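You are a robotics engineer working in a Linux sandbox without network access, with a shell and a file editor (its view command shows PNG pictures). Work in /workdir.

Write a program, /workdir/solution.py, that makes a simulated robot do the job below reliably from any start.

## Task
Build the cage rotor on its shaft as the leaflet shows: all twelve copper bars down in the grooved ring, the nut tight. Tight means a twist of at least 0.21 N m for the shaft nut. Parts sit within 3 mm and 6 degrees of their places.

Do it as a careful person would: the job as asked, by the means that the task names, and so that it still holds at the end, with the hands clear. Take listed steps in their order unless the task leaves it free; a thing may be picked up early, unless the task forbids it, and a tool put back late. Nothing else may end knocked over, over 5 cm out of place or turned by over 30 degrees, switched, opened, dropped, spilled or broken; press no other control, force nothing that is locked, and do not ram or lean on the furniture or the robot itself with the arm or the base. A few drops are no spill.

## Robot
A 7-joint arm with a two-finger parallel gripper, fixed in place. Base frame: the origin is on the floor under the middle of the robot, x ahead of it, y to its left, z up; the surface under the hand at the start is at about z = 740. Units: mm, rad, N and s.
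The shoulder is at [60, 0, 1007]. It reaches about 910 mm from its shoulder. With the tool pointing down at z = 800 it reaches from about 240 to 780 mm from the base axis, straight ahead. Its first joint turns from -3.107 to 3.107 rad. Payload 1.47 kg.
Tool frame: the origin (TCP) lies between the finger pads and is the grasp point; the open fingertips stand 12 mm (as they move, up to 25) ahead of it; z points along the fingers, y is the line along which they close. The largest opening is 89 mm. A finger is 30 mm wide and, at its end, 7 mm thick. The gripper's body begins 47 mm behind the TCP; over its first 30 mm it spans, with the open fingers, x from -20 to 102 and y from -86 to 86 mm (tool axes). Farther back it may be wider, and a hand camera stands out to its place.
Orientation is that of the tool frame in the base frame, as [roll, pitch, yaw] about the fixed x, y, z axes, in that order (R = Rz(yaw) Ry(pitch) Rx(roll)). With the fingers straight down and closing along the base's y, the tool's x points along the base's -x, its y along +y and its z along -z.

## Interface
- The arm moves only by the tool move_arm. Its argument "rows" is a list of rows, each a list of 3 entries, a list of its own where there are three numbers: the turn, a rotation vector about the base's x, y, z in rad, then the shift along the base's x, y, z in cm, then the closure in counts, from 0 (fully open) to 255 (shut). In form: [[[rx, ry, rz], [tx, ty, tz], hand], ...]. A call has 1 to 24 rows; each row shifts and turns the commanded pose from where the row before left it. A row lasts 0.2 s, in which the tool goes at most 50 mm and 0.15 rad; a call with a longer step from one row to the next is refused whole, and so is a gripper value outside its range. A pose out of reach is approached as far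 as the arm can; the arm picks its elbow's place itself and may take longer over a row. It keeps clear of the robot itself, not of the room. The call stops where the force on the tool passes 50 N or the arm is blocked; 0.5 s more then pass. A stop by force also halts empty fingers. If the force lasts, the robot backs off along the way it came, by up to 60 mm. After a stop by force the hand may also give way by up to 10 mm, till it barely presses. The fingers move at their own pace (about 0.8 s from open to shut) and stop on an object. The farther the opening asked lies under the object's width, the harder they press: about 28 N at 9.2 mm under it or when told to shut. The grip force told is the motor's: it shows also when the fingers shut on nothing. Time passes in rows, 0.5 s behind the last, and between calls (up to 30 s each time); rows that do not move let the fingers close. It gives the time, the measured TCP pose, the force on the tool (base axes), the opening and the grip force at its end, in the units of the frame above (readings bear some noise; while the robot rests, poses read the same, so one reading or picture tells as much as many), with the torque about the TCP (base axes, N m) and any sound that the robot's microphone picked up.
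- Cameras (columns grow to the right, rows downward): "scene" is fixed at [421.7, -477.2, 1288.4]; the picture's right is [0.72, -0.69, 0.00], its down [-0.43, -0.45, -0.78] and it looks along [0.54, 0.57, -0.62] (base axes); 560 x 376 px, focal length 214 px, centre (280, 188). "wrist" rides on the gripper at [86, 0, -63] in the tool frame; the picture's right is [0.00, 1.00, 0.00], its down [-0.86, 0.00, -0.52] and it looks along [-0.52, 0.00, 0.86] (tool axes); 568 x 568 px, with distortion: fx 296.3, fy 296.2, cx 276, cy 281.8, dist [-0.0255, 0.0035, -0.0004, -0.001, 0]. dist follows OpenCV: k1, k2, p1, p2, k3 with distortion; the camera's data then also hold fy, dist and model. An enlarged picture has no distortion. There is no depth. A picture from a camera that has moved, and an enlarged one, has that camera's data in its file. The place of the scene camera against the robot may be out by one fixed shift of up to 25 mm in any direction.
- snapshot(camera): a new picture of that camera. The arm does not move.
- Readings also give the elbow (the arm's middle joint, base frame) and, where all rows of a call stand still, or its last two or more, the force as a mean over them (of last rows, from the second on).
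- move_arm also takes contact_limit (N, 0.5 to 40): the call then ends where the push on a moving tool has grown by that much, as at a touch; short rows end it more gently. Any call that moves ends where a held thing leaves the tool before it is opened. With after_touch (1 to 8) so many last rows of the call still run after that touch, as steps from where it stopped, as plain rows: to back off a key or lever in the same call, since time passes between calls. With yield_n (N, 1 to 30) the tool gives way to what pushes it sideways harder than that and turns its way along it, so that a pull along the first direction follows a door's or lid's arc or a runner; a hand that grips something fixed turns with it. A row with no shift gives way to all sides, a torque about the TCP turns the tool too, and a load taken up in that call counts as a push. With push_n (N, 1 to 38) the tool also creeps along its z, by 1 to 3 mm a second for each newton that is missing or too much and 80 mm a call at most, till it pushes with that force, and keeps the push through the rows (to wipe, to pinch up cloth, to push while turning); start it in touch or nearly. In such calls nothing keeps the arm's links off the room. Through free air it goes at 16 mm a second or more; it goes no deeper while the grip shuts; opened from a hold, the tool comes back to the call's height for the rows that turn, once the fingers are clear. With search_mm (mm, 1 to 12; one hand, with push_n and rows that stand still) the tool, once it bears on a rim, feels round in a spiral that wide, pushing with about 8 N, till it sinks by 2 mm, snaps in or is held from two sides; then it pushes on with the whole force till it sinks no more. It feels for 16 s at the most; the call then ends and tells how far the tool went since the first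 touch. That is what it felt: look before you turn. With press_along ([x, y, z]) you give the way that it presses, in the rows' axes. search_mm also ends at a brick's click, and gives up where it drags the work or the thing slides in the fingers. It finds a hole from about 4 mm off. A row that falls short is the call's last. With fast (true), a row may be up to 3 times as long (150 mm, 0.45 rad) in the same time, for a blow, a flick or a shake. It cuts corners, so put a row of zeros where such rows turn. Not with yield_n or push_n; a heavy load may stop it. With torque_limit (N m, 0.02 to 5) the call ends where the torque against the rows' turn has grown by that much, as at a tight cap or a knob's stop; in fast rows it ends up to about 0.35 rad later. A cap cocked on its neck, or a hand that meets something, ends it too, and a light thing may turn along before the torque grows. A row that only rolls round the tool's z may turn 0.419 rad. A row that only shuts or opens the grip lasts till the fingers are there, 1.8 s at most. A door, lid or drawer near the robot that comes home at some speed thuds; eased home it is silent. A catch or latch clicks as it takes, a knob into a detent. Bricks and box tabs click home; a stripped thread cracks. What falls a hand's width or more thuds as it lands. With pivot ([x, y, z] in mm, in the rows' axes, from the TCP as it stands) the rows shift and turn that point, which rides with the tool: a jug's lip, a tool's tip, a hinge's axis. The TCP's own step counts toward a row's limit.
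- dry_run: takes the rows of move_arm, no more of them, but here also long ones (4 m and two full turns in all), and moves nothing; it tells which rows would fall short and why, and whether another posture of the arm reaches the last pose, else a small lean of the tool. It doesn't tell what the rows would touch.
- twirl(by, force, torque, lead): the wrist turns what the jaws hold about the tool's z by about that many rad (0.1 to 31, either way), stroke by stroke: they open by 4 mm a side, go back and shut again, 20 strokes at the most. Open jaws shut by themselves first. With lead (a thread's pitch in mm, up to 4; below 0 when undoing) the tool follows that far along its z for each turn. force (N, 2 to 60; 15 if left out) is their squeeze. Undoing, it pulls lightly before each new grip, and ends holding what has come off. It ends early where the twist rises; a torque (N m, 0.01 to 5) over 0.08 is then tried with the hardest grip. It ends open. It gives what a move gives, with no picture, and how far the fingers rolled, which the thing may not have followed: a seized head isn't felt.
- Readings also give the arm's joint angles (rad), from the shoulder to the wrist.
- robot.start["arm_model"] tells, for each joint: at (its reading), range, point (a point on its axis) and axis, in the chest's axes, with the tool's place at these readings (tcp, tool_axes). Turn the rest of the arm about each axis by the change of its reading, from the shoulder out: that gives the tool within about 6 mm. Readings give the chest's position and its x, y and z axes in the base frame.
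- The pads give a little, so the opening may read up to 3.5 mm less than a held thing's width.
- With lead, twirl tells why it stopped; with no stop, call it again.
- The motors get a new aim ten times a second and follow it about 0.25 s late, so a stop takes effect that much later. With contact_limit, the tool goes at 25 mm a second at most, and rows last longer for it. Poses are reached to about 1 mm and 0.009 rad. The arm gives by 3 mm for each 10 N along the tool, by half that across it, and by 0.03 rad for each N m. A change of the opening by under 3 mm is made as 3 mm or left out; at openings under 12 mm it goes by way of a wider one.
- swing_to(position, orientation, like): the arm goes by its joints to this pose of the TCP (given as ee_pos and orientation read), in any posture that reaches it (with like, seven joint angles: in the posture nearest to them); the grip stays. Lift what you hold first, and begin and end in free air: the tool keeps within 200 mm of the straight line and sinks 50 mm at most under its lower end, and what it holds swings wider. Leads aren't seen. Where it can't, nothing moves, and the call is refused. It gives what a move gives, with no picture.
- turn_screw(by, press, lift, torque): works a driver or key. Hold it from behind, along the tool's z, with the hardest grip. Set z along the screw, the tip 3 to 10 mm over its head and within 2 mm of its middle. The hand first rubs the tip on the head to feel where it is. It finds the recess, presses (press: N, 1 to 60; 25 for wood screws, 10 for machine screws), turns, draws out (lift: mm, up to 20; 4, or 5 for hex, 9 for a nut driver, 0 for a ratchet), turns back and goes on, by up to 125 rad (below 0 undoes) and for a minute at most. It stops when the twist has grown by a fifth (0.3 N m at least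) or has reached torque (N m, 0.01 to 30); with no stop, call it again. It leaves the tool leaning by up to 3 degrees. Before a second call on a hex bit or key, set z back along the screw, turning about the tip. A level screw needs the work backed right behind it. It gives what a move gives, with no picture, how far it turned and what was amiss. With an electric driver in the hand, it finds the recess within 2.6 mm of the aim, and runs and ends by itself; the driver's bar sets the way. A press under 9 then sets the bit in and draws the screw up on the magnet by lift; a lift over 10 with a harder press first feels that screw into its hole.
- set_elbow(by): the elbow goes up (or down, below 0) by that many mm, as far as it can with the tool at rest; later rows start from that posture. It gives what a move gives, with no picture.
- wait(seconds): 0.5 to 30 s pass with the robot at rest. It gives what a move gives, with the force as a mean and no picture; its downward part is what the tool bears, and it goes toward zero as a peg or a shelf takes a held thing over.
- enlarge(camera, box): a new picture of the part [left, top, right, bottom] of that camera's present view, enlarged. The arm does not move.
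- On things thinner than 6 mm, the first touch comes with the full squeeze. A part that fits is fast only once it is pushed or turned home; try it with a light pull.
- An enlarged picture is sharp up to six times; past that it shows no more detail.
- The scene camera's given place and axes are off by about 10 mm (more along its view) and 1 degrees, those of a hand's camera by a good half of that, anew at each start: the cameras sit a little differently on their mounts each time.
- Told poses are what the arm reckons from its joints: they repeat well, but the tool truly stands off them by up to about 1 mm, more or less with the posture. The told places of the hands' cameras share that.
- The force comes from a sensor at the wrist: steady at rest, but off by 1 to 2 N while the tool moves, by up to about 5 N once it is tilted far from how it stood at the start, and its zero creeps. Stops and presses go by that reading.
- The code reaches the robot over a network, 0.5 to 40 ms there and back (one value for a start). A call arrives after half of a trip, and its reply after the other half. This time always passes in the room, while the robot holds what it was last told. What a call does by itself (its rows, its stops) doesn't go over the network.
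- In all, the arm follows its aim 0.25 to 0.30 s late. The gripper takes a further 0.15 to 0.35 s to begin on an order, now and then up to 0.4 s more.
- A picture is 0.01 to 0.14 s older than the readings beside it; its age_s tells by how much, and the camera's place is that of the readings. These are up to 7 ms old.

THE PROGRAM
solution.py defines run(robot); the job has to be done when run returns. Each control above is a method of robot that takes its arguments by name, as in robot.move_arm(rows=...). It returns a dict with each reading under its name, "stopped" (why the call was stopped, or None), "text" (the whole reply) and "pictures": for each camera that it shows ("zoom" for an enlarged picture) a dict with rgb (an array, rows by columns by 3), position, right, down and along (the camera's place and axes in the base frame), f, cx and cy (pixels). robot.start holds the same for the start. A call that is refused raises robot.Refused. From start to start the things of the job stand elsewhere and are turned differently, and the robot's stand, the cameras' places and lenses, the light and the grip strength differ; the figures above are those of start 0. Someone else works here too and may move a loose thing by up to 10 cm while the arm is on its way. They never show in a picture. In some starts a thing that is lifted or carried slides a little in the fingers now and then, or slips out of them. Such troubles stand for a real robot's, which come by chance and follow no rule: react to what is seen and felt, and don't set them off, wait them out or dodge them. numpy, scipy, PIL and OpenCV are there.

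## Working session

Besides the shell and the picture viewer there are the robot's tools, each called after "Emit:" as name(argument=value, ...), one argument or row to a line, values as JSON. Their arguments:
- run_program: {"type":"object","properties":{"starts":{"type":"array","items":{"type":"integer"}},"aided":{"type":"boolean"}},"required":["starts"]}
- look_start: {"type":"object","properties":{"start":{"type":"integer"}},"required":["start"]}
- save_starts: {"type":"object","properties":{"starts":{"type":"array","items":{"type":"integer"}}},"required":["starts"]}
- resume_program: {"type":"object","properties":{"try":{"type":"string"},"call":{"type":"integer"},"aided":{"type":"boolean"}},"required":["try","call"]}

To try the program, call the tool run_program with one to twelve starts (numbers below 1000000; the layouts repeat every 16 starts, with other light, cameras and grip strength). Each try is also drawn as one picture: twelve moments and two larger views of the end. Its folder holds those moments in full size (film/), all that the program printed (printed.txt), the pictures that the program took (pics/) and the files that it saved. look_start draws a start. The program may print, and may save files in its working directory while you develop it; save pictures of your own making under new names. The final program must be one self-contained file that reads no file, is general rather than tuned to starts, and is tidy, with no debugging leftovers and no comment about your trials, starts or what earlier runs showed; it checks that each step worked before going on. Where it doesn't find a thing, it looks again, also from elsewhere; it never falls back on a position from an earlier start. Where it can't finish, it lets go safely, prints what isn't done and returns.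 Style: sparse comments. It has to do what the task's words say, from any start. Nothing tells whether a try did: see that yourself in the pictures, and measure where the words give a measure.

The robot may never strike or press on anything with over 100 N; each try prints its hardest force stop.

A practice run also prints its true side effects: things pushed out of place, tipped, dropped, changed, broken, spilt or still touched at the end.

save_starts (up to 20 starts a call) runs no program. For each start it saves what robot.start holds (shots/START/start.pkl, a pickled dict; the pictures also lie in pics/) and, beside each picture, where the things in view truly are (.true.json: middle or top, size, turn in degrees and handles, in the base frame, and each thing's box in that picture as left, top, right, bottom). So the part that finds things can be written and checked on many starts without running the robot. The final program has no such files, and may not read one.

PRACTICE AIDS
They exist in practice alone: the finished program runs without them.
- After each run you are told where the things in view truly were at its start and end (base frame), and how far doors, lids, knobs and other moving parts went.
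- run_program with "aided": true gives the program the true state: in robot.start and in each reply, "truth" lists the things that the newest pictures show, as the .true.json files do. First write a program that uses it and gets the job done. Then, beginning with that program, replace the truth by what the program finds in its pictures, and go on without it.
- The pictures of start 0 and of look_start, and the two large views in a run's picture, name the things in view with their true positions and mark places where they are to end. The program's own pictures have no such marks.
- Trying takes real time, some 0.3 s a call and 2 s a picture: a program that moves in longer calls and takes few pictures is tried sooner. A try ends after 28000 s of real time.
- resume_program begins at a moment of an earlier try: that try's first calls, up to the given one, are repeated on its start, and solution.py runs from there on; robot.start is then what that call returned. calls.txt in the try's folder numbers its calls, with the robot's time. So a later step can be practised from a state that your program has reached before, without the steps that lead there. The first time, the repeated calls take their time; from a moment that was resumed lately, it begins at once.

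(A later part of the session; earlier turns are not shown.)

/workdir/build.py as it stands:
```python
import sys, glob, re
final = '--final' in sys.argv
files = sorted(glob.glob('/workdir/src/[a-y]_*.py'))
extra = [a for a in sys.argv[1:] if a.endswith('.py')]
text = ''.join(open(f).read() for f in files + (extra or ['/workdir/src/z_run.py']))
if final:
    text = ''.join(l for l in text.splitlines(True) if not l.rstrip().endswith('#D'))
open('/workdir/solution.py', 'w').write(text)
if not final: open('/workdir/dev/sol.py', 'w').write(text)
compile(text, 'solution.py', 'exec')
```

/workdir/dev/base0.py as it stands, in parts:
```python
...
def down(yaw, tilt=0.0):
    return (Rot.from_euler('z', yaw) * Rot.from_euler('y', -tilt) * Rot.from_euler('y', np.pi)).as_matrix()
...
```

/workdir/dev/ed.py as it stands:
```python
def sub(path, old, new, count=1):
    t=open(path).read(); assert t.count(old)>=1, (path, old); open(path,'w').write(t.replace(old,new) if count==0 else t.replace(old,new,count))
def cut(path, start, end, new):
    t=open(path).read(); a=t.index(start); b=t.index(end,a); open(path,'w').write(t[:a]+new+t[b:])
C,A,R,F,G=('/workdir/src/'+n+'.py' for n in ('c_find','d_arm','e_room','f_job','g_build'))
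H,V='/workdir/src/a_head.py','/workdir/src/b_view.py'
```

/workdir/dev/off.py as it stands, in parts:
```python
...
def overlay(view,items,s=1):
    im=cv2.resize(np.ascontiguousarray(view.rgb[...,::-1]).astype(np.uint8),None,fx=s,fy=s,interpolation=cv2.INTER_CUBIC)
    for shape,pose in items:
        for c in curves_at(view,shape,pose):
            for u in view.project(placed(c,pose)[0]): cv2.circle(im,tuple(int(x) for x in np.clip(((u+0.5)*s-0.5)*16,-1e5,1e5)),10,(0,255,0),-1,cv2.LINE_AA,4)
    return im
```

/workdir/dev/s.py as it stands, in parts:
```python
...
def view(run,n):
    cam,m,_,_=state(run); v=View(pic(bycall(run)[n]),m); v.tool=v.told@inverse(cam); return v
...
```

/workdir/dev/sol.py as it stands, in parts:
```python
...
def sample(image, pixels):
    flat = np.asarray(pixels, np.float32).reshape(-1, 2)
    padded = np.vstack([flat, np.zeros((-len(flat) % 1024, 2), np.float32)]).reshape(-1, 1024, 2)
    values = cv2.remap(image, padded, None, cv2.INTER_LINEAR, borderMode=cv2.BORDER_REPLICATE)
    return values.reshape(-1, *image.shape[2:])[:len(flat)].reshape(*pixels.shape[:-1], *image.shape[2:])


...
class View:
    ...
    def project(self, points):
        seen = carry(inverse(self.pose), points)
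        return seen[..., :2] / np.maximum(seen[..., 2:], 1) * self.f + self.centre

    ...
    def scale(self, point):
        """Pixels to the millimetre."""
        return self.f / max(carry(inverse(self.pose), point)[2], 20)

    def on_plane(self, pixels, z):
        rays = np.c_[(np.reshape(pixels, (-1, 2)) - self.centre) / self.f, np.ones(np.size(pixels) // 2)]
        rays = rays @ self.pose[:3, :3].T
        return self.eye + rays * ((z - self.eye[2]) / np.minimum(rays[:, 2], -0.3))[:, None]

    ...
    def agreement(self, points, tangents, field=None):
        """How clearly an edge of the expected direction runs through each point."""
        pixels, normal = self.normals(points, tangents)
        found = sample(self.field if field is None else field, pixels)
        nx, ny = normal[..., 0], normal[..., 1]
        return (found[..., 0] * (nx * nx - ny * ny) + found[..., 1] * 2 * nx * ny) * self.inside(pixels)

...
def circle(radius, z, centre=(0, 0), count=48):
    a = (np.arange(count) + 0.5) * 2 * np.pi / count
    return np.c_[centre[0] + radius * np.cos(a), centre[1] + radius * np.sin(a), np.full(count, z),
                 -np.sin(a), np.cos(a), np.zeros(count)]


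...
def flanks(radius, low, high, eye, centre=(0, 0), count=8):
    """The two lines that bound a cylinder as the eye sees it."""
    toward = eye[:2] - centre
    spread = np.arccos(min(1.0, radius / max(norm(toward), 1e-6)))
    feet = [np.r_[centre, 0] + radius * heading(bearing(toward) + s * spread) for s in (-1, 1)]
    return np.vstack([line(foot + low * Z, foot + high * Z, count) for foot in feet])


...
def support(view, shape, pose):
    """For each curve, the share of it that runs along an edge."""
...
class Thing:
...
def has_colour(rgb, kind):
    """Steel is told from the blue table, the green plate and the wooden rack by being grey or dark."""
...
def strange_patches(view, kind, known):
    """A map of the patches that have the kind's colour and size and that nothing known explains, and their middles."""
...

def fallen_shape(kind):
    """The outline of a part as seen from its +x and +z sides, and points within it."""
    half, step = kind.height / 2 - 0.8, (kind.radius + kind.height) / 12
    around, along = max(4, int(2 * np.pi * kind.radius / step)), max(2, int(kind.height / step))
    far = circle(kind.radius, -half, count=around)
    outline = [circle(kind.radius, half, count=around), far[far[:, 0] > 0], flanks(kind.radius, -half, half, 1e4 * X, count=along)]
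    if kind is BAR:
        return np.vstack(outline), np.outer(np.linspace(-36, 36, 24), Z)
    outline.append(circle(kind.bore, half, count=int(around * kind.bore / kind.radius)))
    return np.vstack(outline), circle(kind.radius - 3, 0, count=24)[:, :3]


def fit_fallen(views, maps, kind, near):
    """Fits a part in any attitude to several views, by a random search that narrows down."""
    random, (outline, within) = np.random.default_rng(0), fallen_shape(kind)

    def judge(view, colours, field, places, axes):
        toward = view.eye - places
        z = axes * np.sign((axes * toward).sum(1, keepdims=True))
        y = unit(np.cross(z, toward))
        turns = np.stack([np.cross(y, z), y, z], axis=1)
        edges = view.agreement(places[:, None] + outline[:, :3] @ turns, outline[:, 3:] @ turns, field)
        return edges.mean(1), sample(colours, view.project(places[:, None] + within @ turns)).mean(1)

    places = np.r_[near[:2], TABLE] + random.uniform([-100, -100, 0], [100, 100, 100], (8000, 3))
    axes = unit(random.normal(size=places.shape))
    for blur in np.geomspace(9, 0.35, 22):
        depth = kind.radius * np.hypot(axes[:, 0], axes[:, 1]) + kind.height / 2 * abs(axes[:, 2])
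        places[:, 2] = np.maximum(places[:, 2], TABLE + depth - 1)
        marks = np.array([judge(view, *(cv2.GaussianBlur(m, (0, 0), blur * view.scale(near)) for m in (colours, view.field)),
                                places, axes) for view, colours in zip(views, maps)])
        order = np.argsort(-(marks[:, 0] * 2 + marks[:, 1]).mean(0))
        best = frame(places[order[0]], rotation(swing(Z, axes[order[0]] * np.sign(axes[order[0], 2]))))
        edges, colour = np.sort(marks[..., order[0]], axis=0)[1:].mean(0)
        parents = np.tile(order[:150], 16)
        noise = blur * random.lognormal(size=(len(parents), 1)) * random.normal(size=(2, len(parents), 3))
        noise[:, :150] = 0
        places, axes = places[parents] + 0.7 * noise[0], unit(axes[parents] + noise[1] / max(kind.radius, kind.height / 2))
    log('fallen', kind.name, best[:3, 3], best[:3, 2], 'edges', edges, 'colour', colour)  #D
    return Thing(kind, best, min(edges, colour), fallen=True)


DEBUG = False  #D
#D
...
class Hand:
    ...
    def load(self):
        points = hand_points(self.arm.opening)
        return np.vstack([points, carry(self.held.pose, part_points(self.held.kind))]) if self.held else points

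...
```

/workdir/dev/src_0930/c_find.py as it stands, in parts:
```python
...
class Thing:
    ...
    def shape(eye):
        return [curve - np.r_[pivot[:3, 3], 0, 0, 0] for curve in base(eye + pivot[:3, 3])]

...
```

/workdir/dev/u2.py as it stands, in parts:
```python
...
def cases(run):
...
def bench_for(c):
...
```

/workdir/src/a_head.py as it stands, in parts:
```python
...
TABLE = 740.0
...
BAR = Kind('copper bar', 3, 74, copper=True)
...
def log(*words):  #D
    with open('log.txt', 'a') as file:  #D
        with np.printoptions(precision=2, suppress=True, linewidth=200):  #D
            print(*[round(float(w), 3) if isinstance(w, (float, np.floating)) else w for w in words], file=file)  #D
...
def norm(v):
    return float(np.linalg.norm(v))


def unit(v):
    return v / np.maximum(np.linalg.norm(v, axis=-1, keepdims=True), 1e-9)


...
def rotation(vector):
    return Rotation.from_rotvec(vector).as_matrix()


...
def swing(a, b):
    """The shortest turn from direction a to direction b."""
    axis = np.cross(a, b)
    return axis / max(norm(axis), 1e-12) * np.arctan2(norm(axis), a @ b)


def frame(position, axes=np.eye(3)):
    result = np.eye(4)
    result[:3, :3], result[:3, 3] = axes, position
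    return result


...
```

View /tmp/a.png

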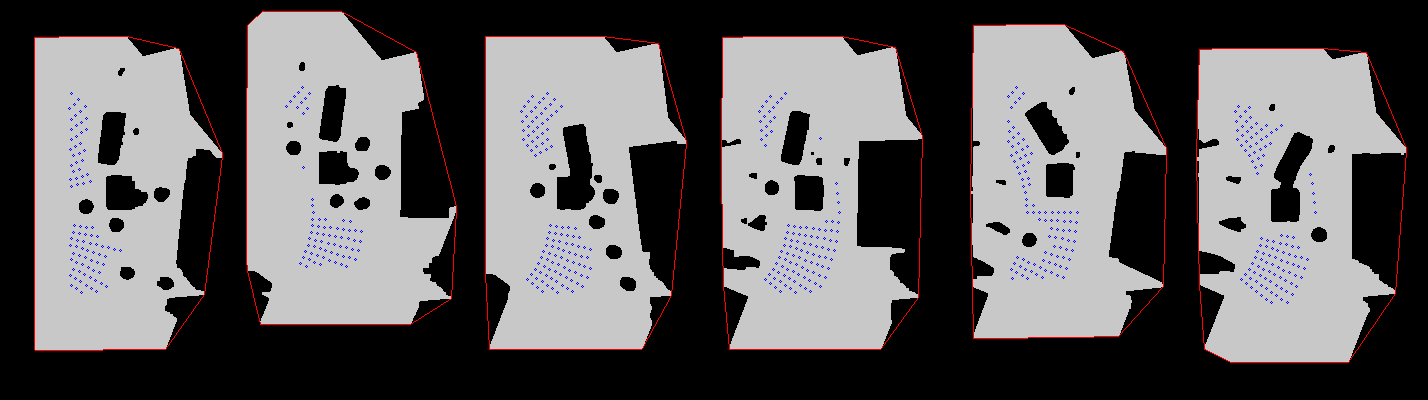

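```bash
cd /workdir; nproc; cat > /tmp/e.py <<'E'
import sys; sys.path.insert(0,'/workdir/dev')
from ed import *
cut(C,"def fallen_shape(kind):","DEBUG = False",'''def fallen_shape(kind):
    """The outline of a part as seen from its +x and +z sides, and points within it."""
    radius, half, step = kind.radius - 0.3, kind.height / 2 - 0.4, (kind.radius + kind.height) / 12
    around, along = max(4, int(2 * np.pi * radius / step)), max(2, int(kind.height / step))
    far = circle(radius, -half, count=around)
    outline = [circle(radius, half, count=around), far[far[:, 0] > 0], flanks(kind.radius, -half, half, 1e4 * X, count=along)]
    if kind is BAR:
        return np.vstack(outline), np.outer(np.linspace(-36, 36, 24), Z)
    outline.append(circle(kind.bore, half, count=int(around * kind.bore / kind.radius)))
    return np.vstack(outline), circle(kind.radius - 3, 0, count=24)[:, :3]


def fit_fallen(views, maps, kind, near):
    """Fits a part in any attitude to several views, by a random search that narrows down."""
    random, (outline, within) = np.random.default_rng(0), fallen_shape(kind)

    def facing_turns(view, places, axes):
        toward = view.eye - places
        z = axes * np.sign((axes * toward).sum(1, keepdims=True))
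        y = unit(np.cross(z, toward))
        return np.stack([np.cross(y, z), y, z], axis=1)

    def judge(view, colours, field, places, axes):
        turns = facing_turns(view, places, axes)
        edges = view.agreement(places[:, None] + outline[:, :3] @ turns, outline[:, 3:] @ turns, field)
        return edges.mean(1), sample(colours, view.project(places[:, None] + within @ turns)).mean(1)

    places = np.r_[near[:2], TABLE] + random.uniform([-100, -100, 0], [100, 100, 100], (8000, 3))
    axes = unit(random.normal(size=places.shape))
    for blur in np.geomspace(9, 0.35, 22):
        depth = kind.radius * np.hypot(axes[:, 0], axes[:, 1]) + kind.height / 2 * abs(axes[:, 2])
        places[:, 2] = np.maximum(places[:, 2], TABLE + depth - 1)
        marks = np.array([judge(view, *(cv2.GaussianBlur(m, (0, 0), blur * view.scale(near)) for m in (colours, view.field)),
                                places, axes) for view, colours in zip(views, maps)])
        order = np.argsort(-(marks[:, 0] * 2 + marks[:, 1]).mean(0))
        best = frame(places[order[0]], rotation(swing(Z, axes[order[0]] * np.sign(axes[order[0], 2]))))
        edges, colour = np.sort(marks[..., order[0]], axis=0)[1:].mean(0)
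        parents = np.tile(order[:150], 16)
        noise = blur * random.lognormal(size=(len(parents), 1)) * random.normal(size=(2, len(parents), 3))
        noise[:, :150] = 0
        places, axes = places[parents] + 0.7 * noise[0], unit(axes[parents] + noise[1] / max(kind.radius, kind.height / 2))
    sup = [support(view, lambda eye: [outline], frame(best[:3, 3], facing_turns(view, best[None, :3, 3], best[None, :3, 2])[0].T))[0] for view in views]  #D
    log('fallen', kind.name, best[:3, 3], best[:3, 2], 'edges', edges, 'colour', colour, 'support', np.array(sup))  #D
    return Thing(kind, best, min(edges, colour), fallen=True)


''')
E
python3 /tmp/e.py; python3 build.py; cd dev; cat > u3.py <<'E'
from u2 import *
import multiprocessing as mp, io
cv2.setNumThreads(1)
def work(group):
    out=[]
    job,views=bench_for(group[0]); b=job.bench
    lines=[]; sol.log=lambda *w: lines.append(' '.join(str(round(float(x),2)) if isinstance(x,(float,np.floating)) else str(x) for x in w))
    kind=group[0]['kind']
    places=[p for v in views for p in strange_patches(v,kind,b.explains)[1]]
    out.append(f"{group[0]['run']} {kind.name} places {np.array(places).reshape(-1,3)[:,:2].round().astype(int).tolist()}")
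    for c in group:
        vs=[view(c['run'],n) for n in c['pics']]
        near=vs[1].on_plane(np.array(vs[1].rgb.shape[:2])/2,760)[0]
        if not places or min(norm((p-near)[:2]) for p in places)>70: continue
        fit_fallen(vs,[strange_patches(v,kind,b.explains)[0] for v in vs],kind,near)
        out.append(f"   L{c['line']} was {c['text'][-26:]} | {lines[-1][7+len(kind.name):]}")
    return '\n'.join(out)
if __name__=='__main__':
    groups=[]
    for run,keep in (('013_start0',(81,180,306,419,522,746,925,1044)),('013_start5',(81,157,337,528,603,776,958,1016)),('013_start2',(81,203,262))):
        G={}
        for c in cases(run): G.setdefault(c['over'][0],[]).append(c)
        groups+=[g for g in G.values() if any(c['line'] in keep for c in g)]
    for run in ('013_start1','013_start6','013_start4'):
        G={}
        for c in cases(run): G.setdefault(c['over'][0],[]).append(c)
        groups+=list(G.values())[:4]
    with mp.Pool(int(sys.argv[1])) as p:
        for r in p.imap(work,groups): print(r,flush=True)
E
time OMP_NUM_THREADS=1 python3 u3.py $(nproc) > /tmp/u3.txt 2>&1; cut -c1-220 /tmp/u3.txt
```

```text
2
013_start0 lamination pack places [[766, -66], [399, -33], [755, -52], [755, -61], [366, -232], [387, 140], [848, 403], [856, 316], [797, 395], [753, -64], [399, -70]]
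   L81 was ] edges 0.765 colour 0.983 |  [751.92 -61.81 754.04] [0.22 0.   0.98] edges 0.77 colour 0.99 support [0.98 0.92 0.94]
013_start0 spacer collar places [[511, -448], [443, -133], [512, -447], [457, 77], [510, -449], [417, -167], [850, 403], [854, 315], [796, 395], [846, 236], [365, 272], [453, 39], [355, 263]]
   L180 was ] edges 0.364 colour 0.862 |  [ 510.04 -446.76  752.49] [-0.86 -0.5   0.06] edges 0.37 colour 0.88 support [0.63 0.58 0.57]
   L187 was ] edges 0.237 colour 0.706 |  [525.62 -74.28 754.4 ] [-0.14  0.87  0.46] edges 0.28 colour 0.15 support [0.01 0.06 0.63]
   L206 was 02] edges 0.438 colour 0.3 |  [525.22  98.82 752.78] [0.49 0.87 0.02] edges 0.45 colour 0.3 support [0.63 0.6  0.4 ]
   L213 was 2] edges 0.48 colour 0.299 |  [860.29 291.42 752.91] [0.76 0.65 0.02] edges 0.49 colour 0.3 support [0.68 0.64 0.05]
013_start0 spacer collar places [[512, -449], [432, -151], [512, -448], [456, 57], [424, -138], [510, -449], [422, -147], [846, 403], [854, 315], [796, 395], [846, 236], [371, 248], [443, 64], [446, 55], [358, 240]]
   L306 was ] edges 0.378 colour 0.848 |  [ 509.19 -446.47  754.84] [-0.68 -0.51  0.53] edges 0.32 colour 0.93 support [0.59 0.53 0.52]
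   L313 was 2] edges 0.368 colour 0.65 |  [ 324.28 -130.55  752.92] [0.99 0.03 0.13] edges 0.37 colour 0.3 support [0.15 0.33 0.67]
   L337 was ] edges 0.416 colour 0.298 |  [523.52  99.12 752.42] [0.46 0.88 0.06] edges 0.43 colour 0.3 support [0.7  0.54 0.41]
   L344 was 01] edges 0.484 colour 0.3 |  [859.35 292.38 752.92] [0.74 0.67 0.02] edges 0.49 colour 0.3 support [0.72 0.67 0.05]
013_start0 spacer collar places [[523, -456], [550, -64], [916, -77], [907, 9], [604, 12], [384, -17], [519, -458], [361, 5], [858, 375], [894, 148], [903, 60], [811, 169], [348, 149], [368, -47], [896, 125], [369, -57],
   L419 was ] edges 0.371 colour 0.904 |  [ 509.08 -446.01  754.58] [-0.4  -0.33  0.86] edges 0.38 colour 0.53 support [0.65 0.54 0.62]
   L438 was 5] edges 0.354 colour 0.65 |  [623.87 -56.79 826.76] [ 1.   -0.01  0.06] edges 0.36 colour 0.65 support [0.23 0.69 0.04]
   L445 was ] edges 0.415 colour 0.298 |  [937.18  -1.56 767.42] [ 0.91 -0.16  0.37] edges 0.61 colour 0.16 support [0.78 0.56 0.85]
   L452 was 32] edges 0.433 colour 0.3 |  [948.18  -8.35 789.84] [0.94 0.09 0.32] edges 0.47 colour 0.3 support [0.42 0.81 0.6 ]
013_start0 spacer collar places [[547, 118], [518, 40], [482, -154], [509, -449], [480, -164], [537, 107], [937, -206], [513, -448], [473, -195], [511, -449], [510, -444], [517, -448], [345, -262]]
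   L522 was ] edges 0.412 colour 0.995 |  [542.13 136.91 752.27] [-0.47 -0.88  0.03] edges 0.41 colour 0.97 support [0.74 0.54 0.2 ]
013_start0 drilled ring places [[696, -293], [695, -261], [693, -281], [691, -260], [640, -203]]
   L746 was ] edges 0.815 colour 0.824 |  [ 686.36 -274.98  763.53] [0.68 0.1  0.72] edges 0.82 colour 0.83 support [0.97 1.   0.8 ]
013_start0 lamination pack places [[511, -449], [693, 14], [513, -448], [400, -32], [700, 22], [510, -450], [364, -233], [386, 142], [846, 403], [853, 317], [797, 396], [697, 18], [670, -3], [397, -70]]
   L918 was ] edges 0.147 colour 0.853 |  [ 422.62 -451.5   864.4 ] [ 0.62 -0.74  0.25] edges 0.14 colour 0.63 support [0.   0.   0.44]
   L925 was ] edges 0.813 colour 0.707 |  [689.23  26.23 755.38] [ 0.23 -0.17  0.96] edges 0.81 colour 0.71 support [0.98 0.92 0.99]
013_start0 shaft nut places [[511, -448], [660, -228], [447, -127], [512, -449], [907, 37], [459, 87], [653, -239], [509, -450], [417, -174], [377, -170], [846, 401], [854, 314], [796, 395], [846, 237], [359, 277], [531,
   L1044 was ] edges 0.367 colour 0.726 |  [ 510.57 -447.81  754.46] [0.71 0.67 0.22] edges 0.38 colour 0.73 support [0.59 0.28 0.52]
   L1051 was  ] edges 0.66 colour 0.568 |  [ 641.86 -229.3   776.39] [-0.06  0.04  1.  ] edges 0.66 colour 0.01 support [0.85 0.88 0.91]
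013_start5 lamination pack places [[656, -173], [642, -133], [375, -22], [968, 15], [877, 31], [647, -150], [648, -155], [318, -241], [349, 139], [646, -159], [395, -82], [290, 278]]
   L81 was ] edges 0.681 colour 0.913 |  [ 646.5  -154.31  755.94] [ 0.26 -0.01  0.97] edges 0.67 colour 0.92 support [0.94 0.89 0.93]
013_start5 spacer collar places [[587, -395], [422, -159], [589, -396], [271, -344], [259, -329], [969, 16], [881, 30], [452, 46], [581, -412], [416, -189], [376, 234], [464, 12]]
   L157 was ] edges 0.725 colour 0.943 |  [ 573.39 -387.75  777.64] [-0.02  0.02  1.  ] edges 0.72 colour 0.94 support [0.98 0.84 0.93]
013_start5 drilled ring places [[651, -203], [652, -208], [571, -489]]
   L344 was 6] edges 0.839 colour 0.71 |  [ 647.09 -208.59  752.14] [0.27 0.02 0.96] edges 0.85 colour 0.68 support [1.   0.95 1.  ]
013_start5 grooved ring places []
013_start5 lamination pack places [[635, 108], [394, -81], [289, 282], [876, 30], [631, 118], [632, 116], [318, -244], [349, 139], [635, 100], [377, -23]]
013_start5 spacer collar places [[378, 230], [634, 107], [461, 21], [627, 115], [635, 86], [968, 15], [874, 30], [631, 118], [450, 35], [417, -186], [633, 116], [633, 99], [415, -166], [274, -339], [259, -324]]
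013_start5 lamination pack places [[406, 168], [439, 85], [635, 108], [405, 168], [439, 83], [631, 107], [313, 151], [875, 30], [632, 118], [442, -30], [429, -118], [441, -30], [428, -121], [633, 116], [317, -137], [377,
   L944 was 09] edges 0.047 colour 1.0 |  [535.73 131.58 792.22] [ 0.05 -0.15  0.99] edges 0.22 colour 0.11 support [0.6 0.  0. ]
   L951 was ] edges 0.628 colour 0.019 |  [499.93   1.76 746.09] [0. 0. 1.] edges 0.64 colour 0.02 support [0.92 0.67 0.47]
   L958 was ] edges 0.779 colour 0.635 |  [620.95 107.26 760.13] [0.46 0.15 0.88] edges 0.81 colour 0.63 support [0.95 0.98 0.98]
013_start5 lamination pack places [[707, 9], [376, -20], [876, 32], [709, 9], [318, -240], [349, 141], [709, 4], [397, -83], [292, 277]]
   L1016 was ] edges 0.785 colour 0.821 |  [700.74   2.69 757.18] [0.06 0.34 0.94] edges 0.79 colour 0.81 support [0.95 0.99 0.97]
013_start2 lamination pack places [[647, -82], [376, -21], [647, -81], [616, -149], [647, -81], [617, -148], [628, -63], [358, 134], [313, -236], [820, 319], [828, 247], [644, -85], [288, 284]]
   L81 was ] edges 0.752 colour 0.845 |  [638.72 -81.25 755.6 ] [0.34 0.02 0.94] edges 0.73 colour 0.84 support [0.95 0.91 0.89]
013_start2 spacer collar places [[616, -204], [646, -81], [428, -148], [283, -324], [617, -204], [267, -306], [648, -81], [618, -149], [451, 57], [648, -80], [614, -217], [613, -148], [416, -169], [628, -62], [607, -148]
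   L203 was 37] edges 0.301 colour 1.0 |  [635.47 -96.91 757.63] [0.33 0.87 0.35] edges 0.31 colour 1.0 support [0.17 0.64 0.46]
   L210 was 41] edges 0.349 colour 1.0 |  [656.49 -76.01 755.84] [0.86 0.08 0.51] edges 0.3 colour 1.0 support [0.46 0.42 0.62]
   L217 was ] edges 0.502 colour 0.253 |  [ 498.28 -181.89  748.22] [0.05 0.08 1.  ] edges 0.48 colour 0.25 support [0.81 0.51 0.48]
   L229 was 6] edges 0.323 colour 0.64 |  [ 217.29 -247.81  754.01] [ 0.93 -0.    0.36] edges 0.32 colour 0.29 support [0.05 0.17 0.65]
   L241 was ] edges 0.334 colour 0.078 |  [530.16 -26.14 747.77] [0.06 0.02 1.  ] edges 0.33 colour 0.08 support [0.52 0.53 0.32]
013_start2 spacer collar places [[611, -208], [527, -89], [402, -677], [609, -209], [374, -670], [381, -569], [327, -625], [430, -294], [610, -208], [921, 229], [504, 160], [1000, -281], [617, -149], [606, -225], [525, -
   L262 was ] edges 0.774 colour 0.876 |  [ 602.47 -207.2   777.42] [-0.02  0.    1.  ] edges 0.77 colour 0.87 support [0.96 1.   0.88]
013_start1 copper bar places [[505, -262], [504, -262], [500, -257], [500, -257]]
   L265 was ] edges 0.741 colour 0.953 |  [ 501.29 -262.4   743.01] [ 0.96 -0.27  0.  ] edges 0.74 colour 1.0 support [0.89 0.86 0.89]
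013_start1 copper bar places [[391, -265], [389, -261]]
   L350 was ] edges 0.719 colour 0.945 |  [ 390.3  -268.03  743.05] [-0.93  0.36  0.02] edges 0.73 colour 0.99 support [0.86 0.82 0.93]
013_start1 copper bar places [[520, -291], [520, -292], [518, -288], [520, -283]]
   L435 was ] edges 0.707 colour 0.923 |  [ 519.63 -292.91  743.36] [0.35 0.94 0.03] edges 0.74 colour 0.98 support [0.93 0.86 0.89]
013_start1 copper bar places [[541, -266], [541, -266], [539, -263], [539, -263]]
   L485 was ] edges 0.754 colour 0.911 |  [ 539.72 -267.34  745.  ] [-0.64 -0.77  0.02] edges 0.74 colour 0.98 support [0.82 0.82 0.93]
013_start6 copper bar places [[543, -226], [543, -225], [545, -225], [545, -223]]
   L263 was ] edges 0.731 colour 0.972 |  [ 545.   -226.44  744.74] [-0.47  0.88  0.01] edges 0.74 colour 0.99 support [0.89 0.86 0.89]
013_start6 copper bar places [[499, -251], [441, -273], [438, -277], [499, -251], [441, -273], [500, -249], [442, -272], [501, -248], [445, -267]]
   L425 was ] edges 0.755 colour 0.977 |  [ 499.95 -250.69  744.69] [-0.64 -0.77  0.02] edges 0.77 colour 1.0 support [0.93 0.89 0.93]
013_start6 copper bar places [[448, -265], [449, -271], [448, -266], [444, -263], [446, -256]]
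   L508 was 01] edges 0.59 colour 0.95 |  [ 453.1  -255.6   750.15] [ 0.61 -0.77  0.18] edges 0.71 colour 0.99 support [0.89 0.86 0.75]
013_start6 copper bar places [[657, -183], [434, -270], [652, -161], [658, -180], [435, -268], [435, -263], [658, -178]]
   L600 was ] edges 0.734 colour 0.999 |  [ 659.8  -180.81  744.38] [-0.29  0.96  0.01] edges 0.75 colour 1.0 support [0.93 0.86 0.89]
   L607 was ] edges 0.741 colour 0.899 |  [ 434.32 -272.27  744.22] [-0.09  1.    0.03] edges 0.75 colour 0.95 support [0.93 0.89 0.89]
013_start4 copper bar places [[594, -264], [591, -248], [968, 105], [594, -258], [594, -259]]
   L325 was ] edges 0.728 colour 0.991 |  [ 596.96 -264.31  743.7 ] [-0.19  0.98  0.04] edges 0.74 colour 1.0 support [0.93 0.86 0.93]
013_start4 copper bar places [[511, -373], [513, -373], [493, -367], [965, 106], [532, -392], [487, -378]]
   L447 was ] edges 0.557 colour 0.775 |  [ 497.26 -365.84  772.49] [-0.95  0.31  0.03] edges 0.53 colour 1.0 support [0.64 0.68 0.68]
013_start4 copper bar places [[531, -169], [532, -169], [969, 105], [531, -165], [532, -166]]
   L514 was 2] edges 0.715 colour 0.99 |  [ 531.88 -167.09  743.28] [ 0.88 -0.47  0.02] edges 0.73 colour 1.0 support [0.86 0.86 0.93]
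013_start4 copper bar places [[967, 105], [590, 94], [590, 93], [590, 96], [590, 96]]
   L730 was 1] edges 0.72 colour 0.961 |  [591.02  94.86 742.24] [0.98 0.17 0.  ] edges 0.74 colour 1.0 support [0.86 0.82 0.86]
real	6m33.548s
user	11m22.674s
sys	0m7.208s
```

```bash
cd /workdir/dev; cat > u4.py <<'E'
from u2 import *
rows=[]
for run,line,axis,place in (('013_start0',180,[-0.73,-0.68,0.07],[507.53,-447.5,753.26]),('013_start0',1051,[0,0,1.],[641.8,-229.2,776.4])):
    c=next(c for c in cases(run) if c['line']==line); kind=c['kind']; row=[]
    for n in c['pics']:
        v=view(run,n); pose=frame(place,rotation(swing(Z,unit(np.array(axis)))))
        im=overlay(v,[(lambda eye:[circle(kind.radius,kind.height/2),circle(kind.radius,-kind.height/2),circle(kind.bore,kind.height/2)],pose)])
        m=has_colour(cv2.GaussianBlur(v.rgb,(0,0),1.0),kind)
        u=v.project(np.array(place)).astype(int); r=int(28*v.scale(np.array(place)))
        cut_=lambda a: cv2.resize(a[u[1]-r:u[1]+r,u[0]-r:u[0]+r],(260,260))
        row+=[cut_(im),cut_(np.dstack([m*255]*3).astype(np.uint8))]
    rows.append(np.hstack(row))
cv2.imwrite('/tmp/a.png',np.vstack(rows))
E
python3 u4.py
```

```text
(no output)
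```

View /tmp/a.png

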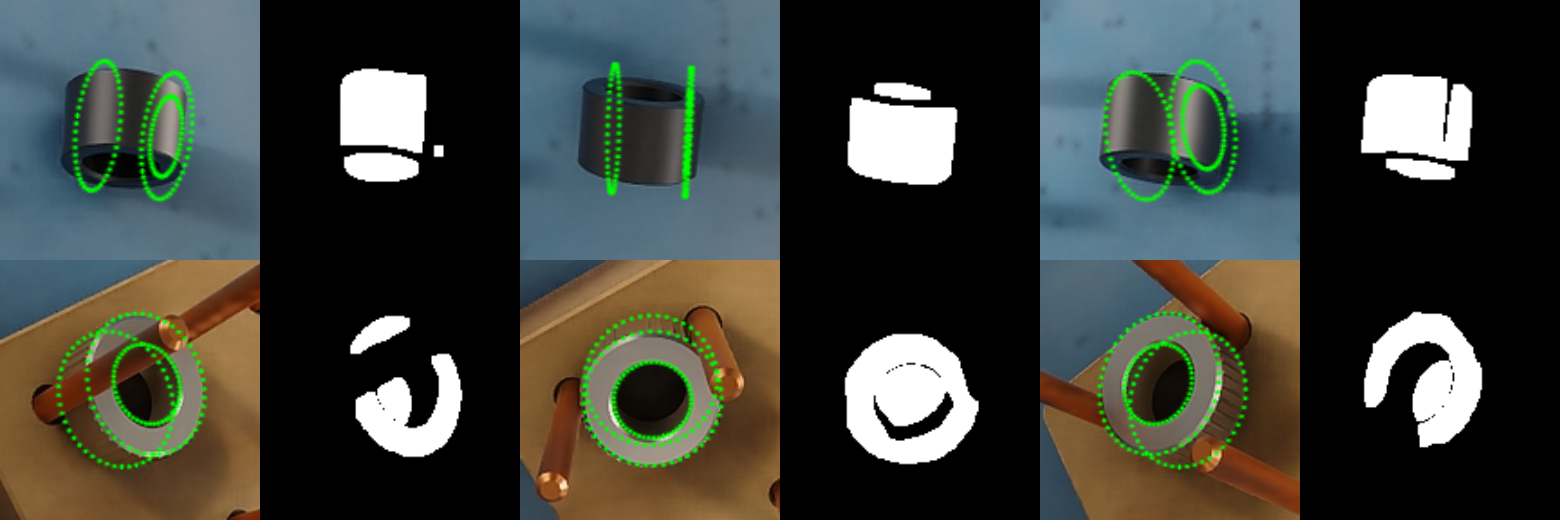

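```bash
cd /workdir; python3 - <<'E'
import pickle,numpy as np
s=pickle.load(open('shots/0/start.pkl','rb')); print(s['arm_model'])
E
```

```text
{'at': [-1.63782, -0.73566, 0.75992, 1.84708, 0.50021, 1.83993, 2.26247], 'range': [[-3.05433, 3.05433], [-2.02458, 2.05949], [-3.05433, 3.05433], [-0.05236, 3.15905], [-3.05433, 3.05433], [-1.65806, 3.10669], [-3.05433, 3.05433]], 'point': [[60.0, 0.0, 0.0], [60.0, 0.0, 0.0], [73.2, 196.2, 217.2], [107.4, 165.6, 242.8], [334.9, -51.3, 399.4], [334.9, -51.3, 399.4], [383.3, -109.8, 302.4]], 'axis': [[0.0, 0.0, 1.0], [0.9978, -0.067, 0.0], [0.0449, 0.6695, 0.7414], [0.7575, 0.461, -0.4622], [0.6143, -0.7429, 0.2658], [0.7706, 0.6373, 0.0002], [0.0001, 0.0003, -1.0]], 'slides': [False, False, False, False, False, False, False], 'tcp': [383.3, -109.8, 152.6], 'tool_axes': [[-1.0, 0.0008, -0.0001], [0.0008, 1.0, 0.0003], [0.0001, 0.0003, -1.0]]}
```

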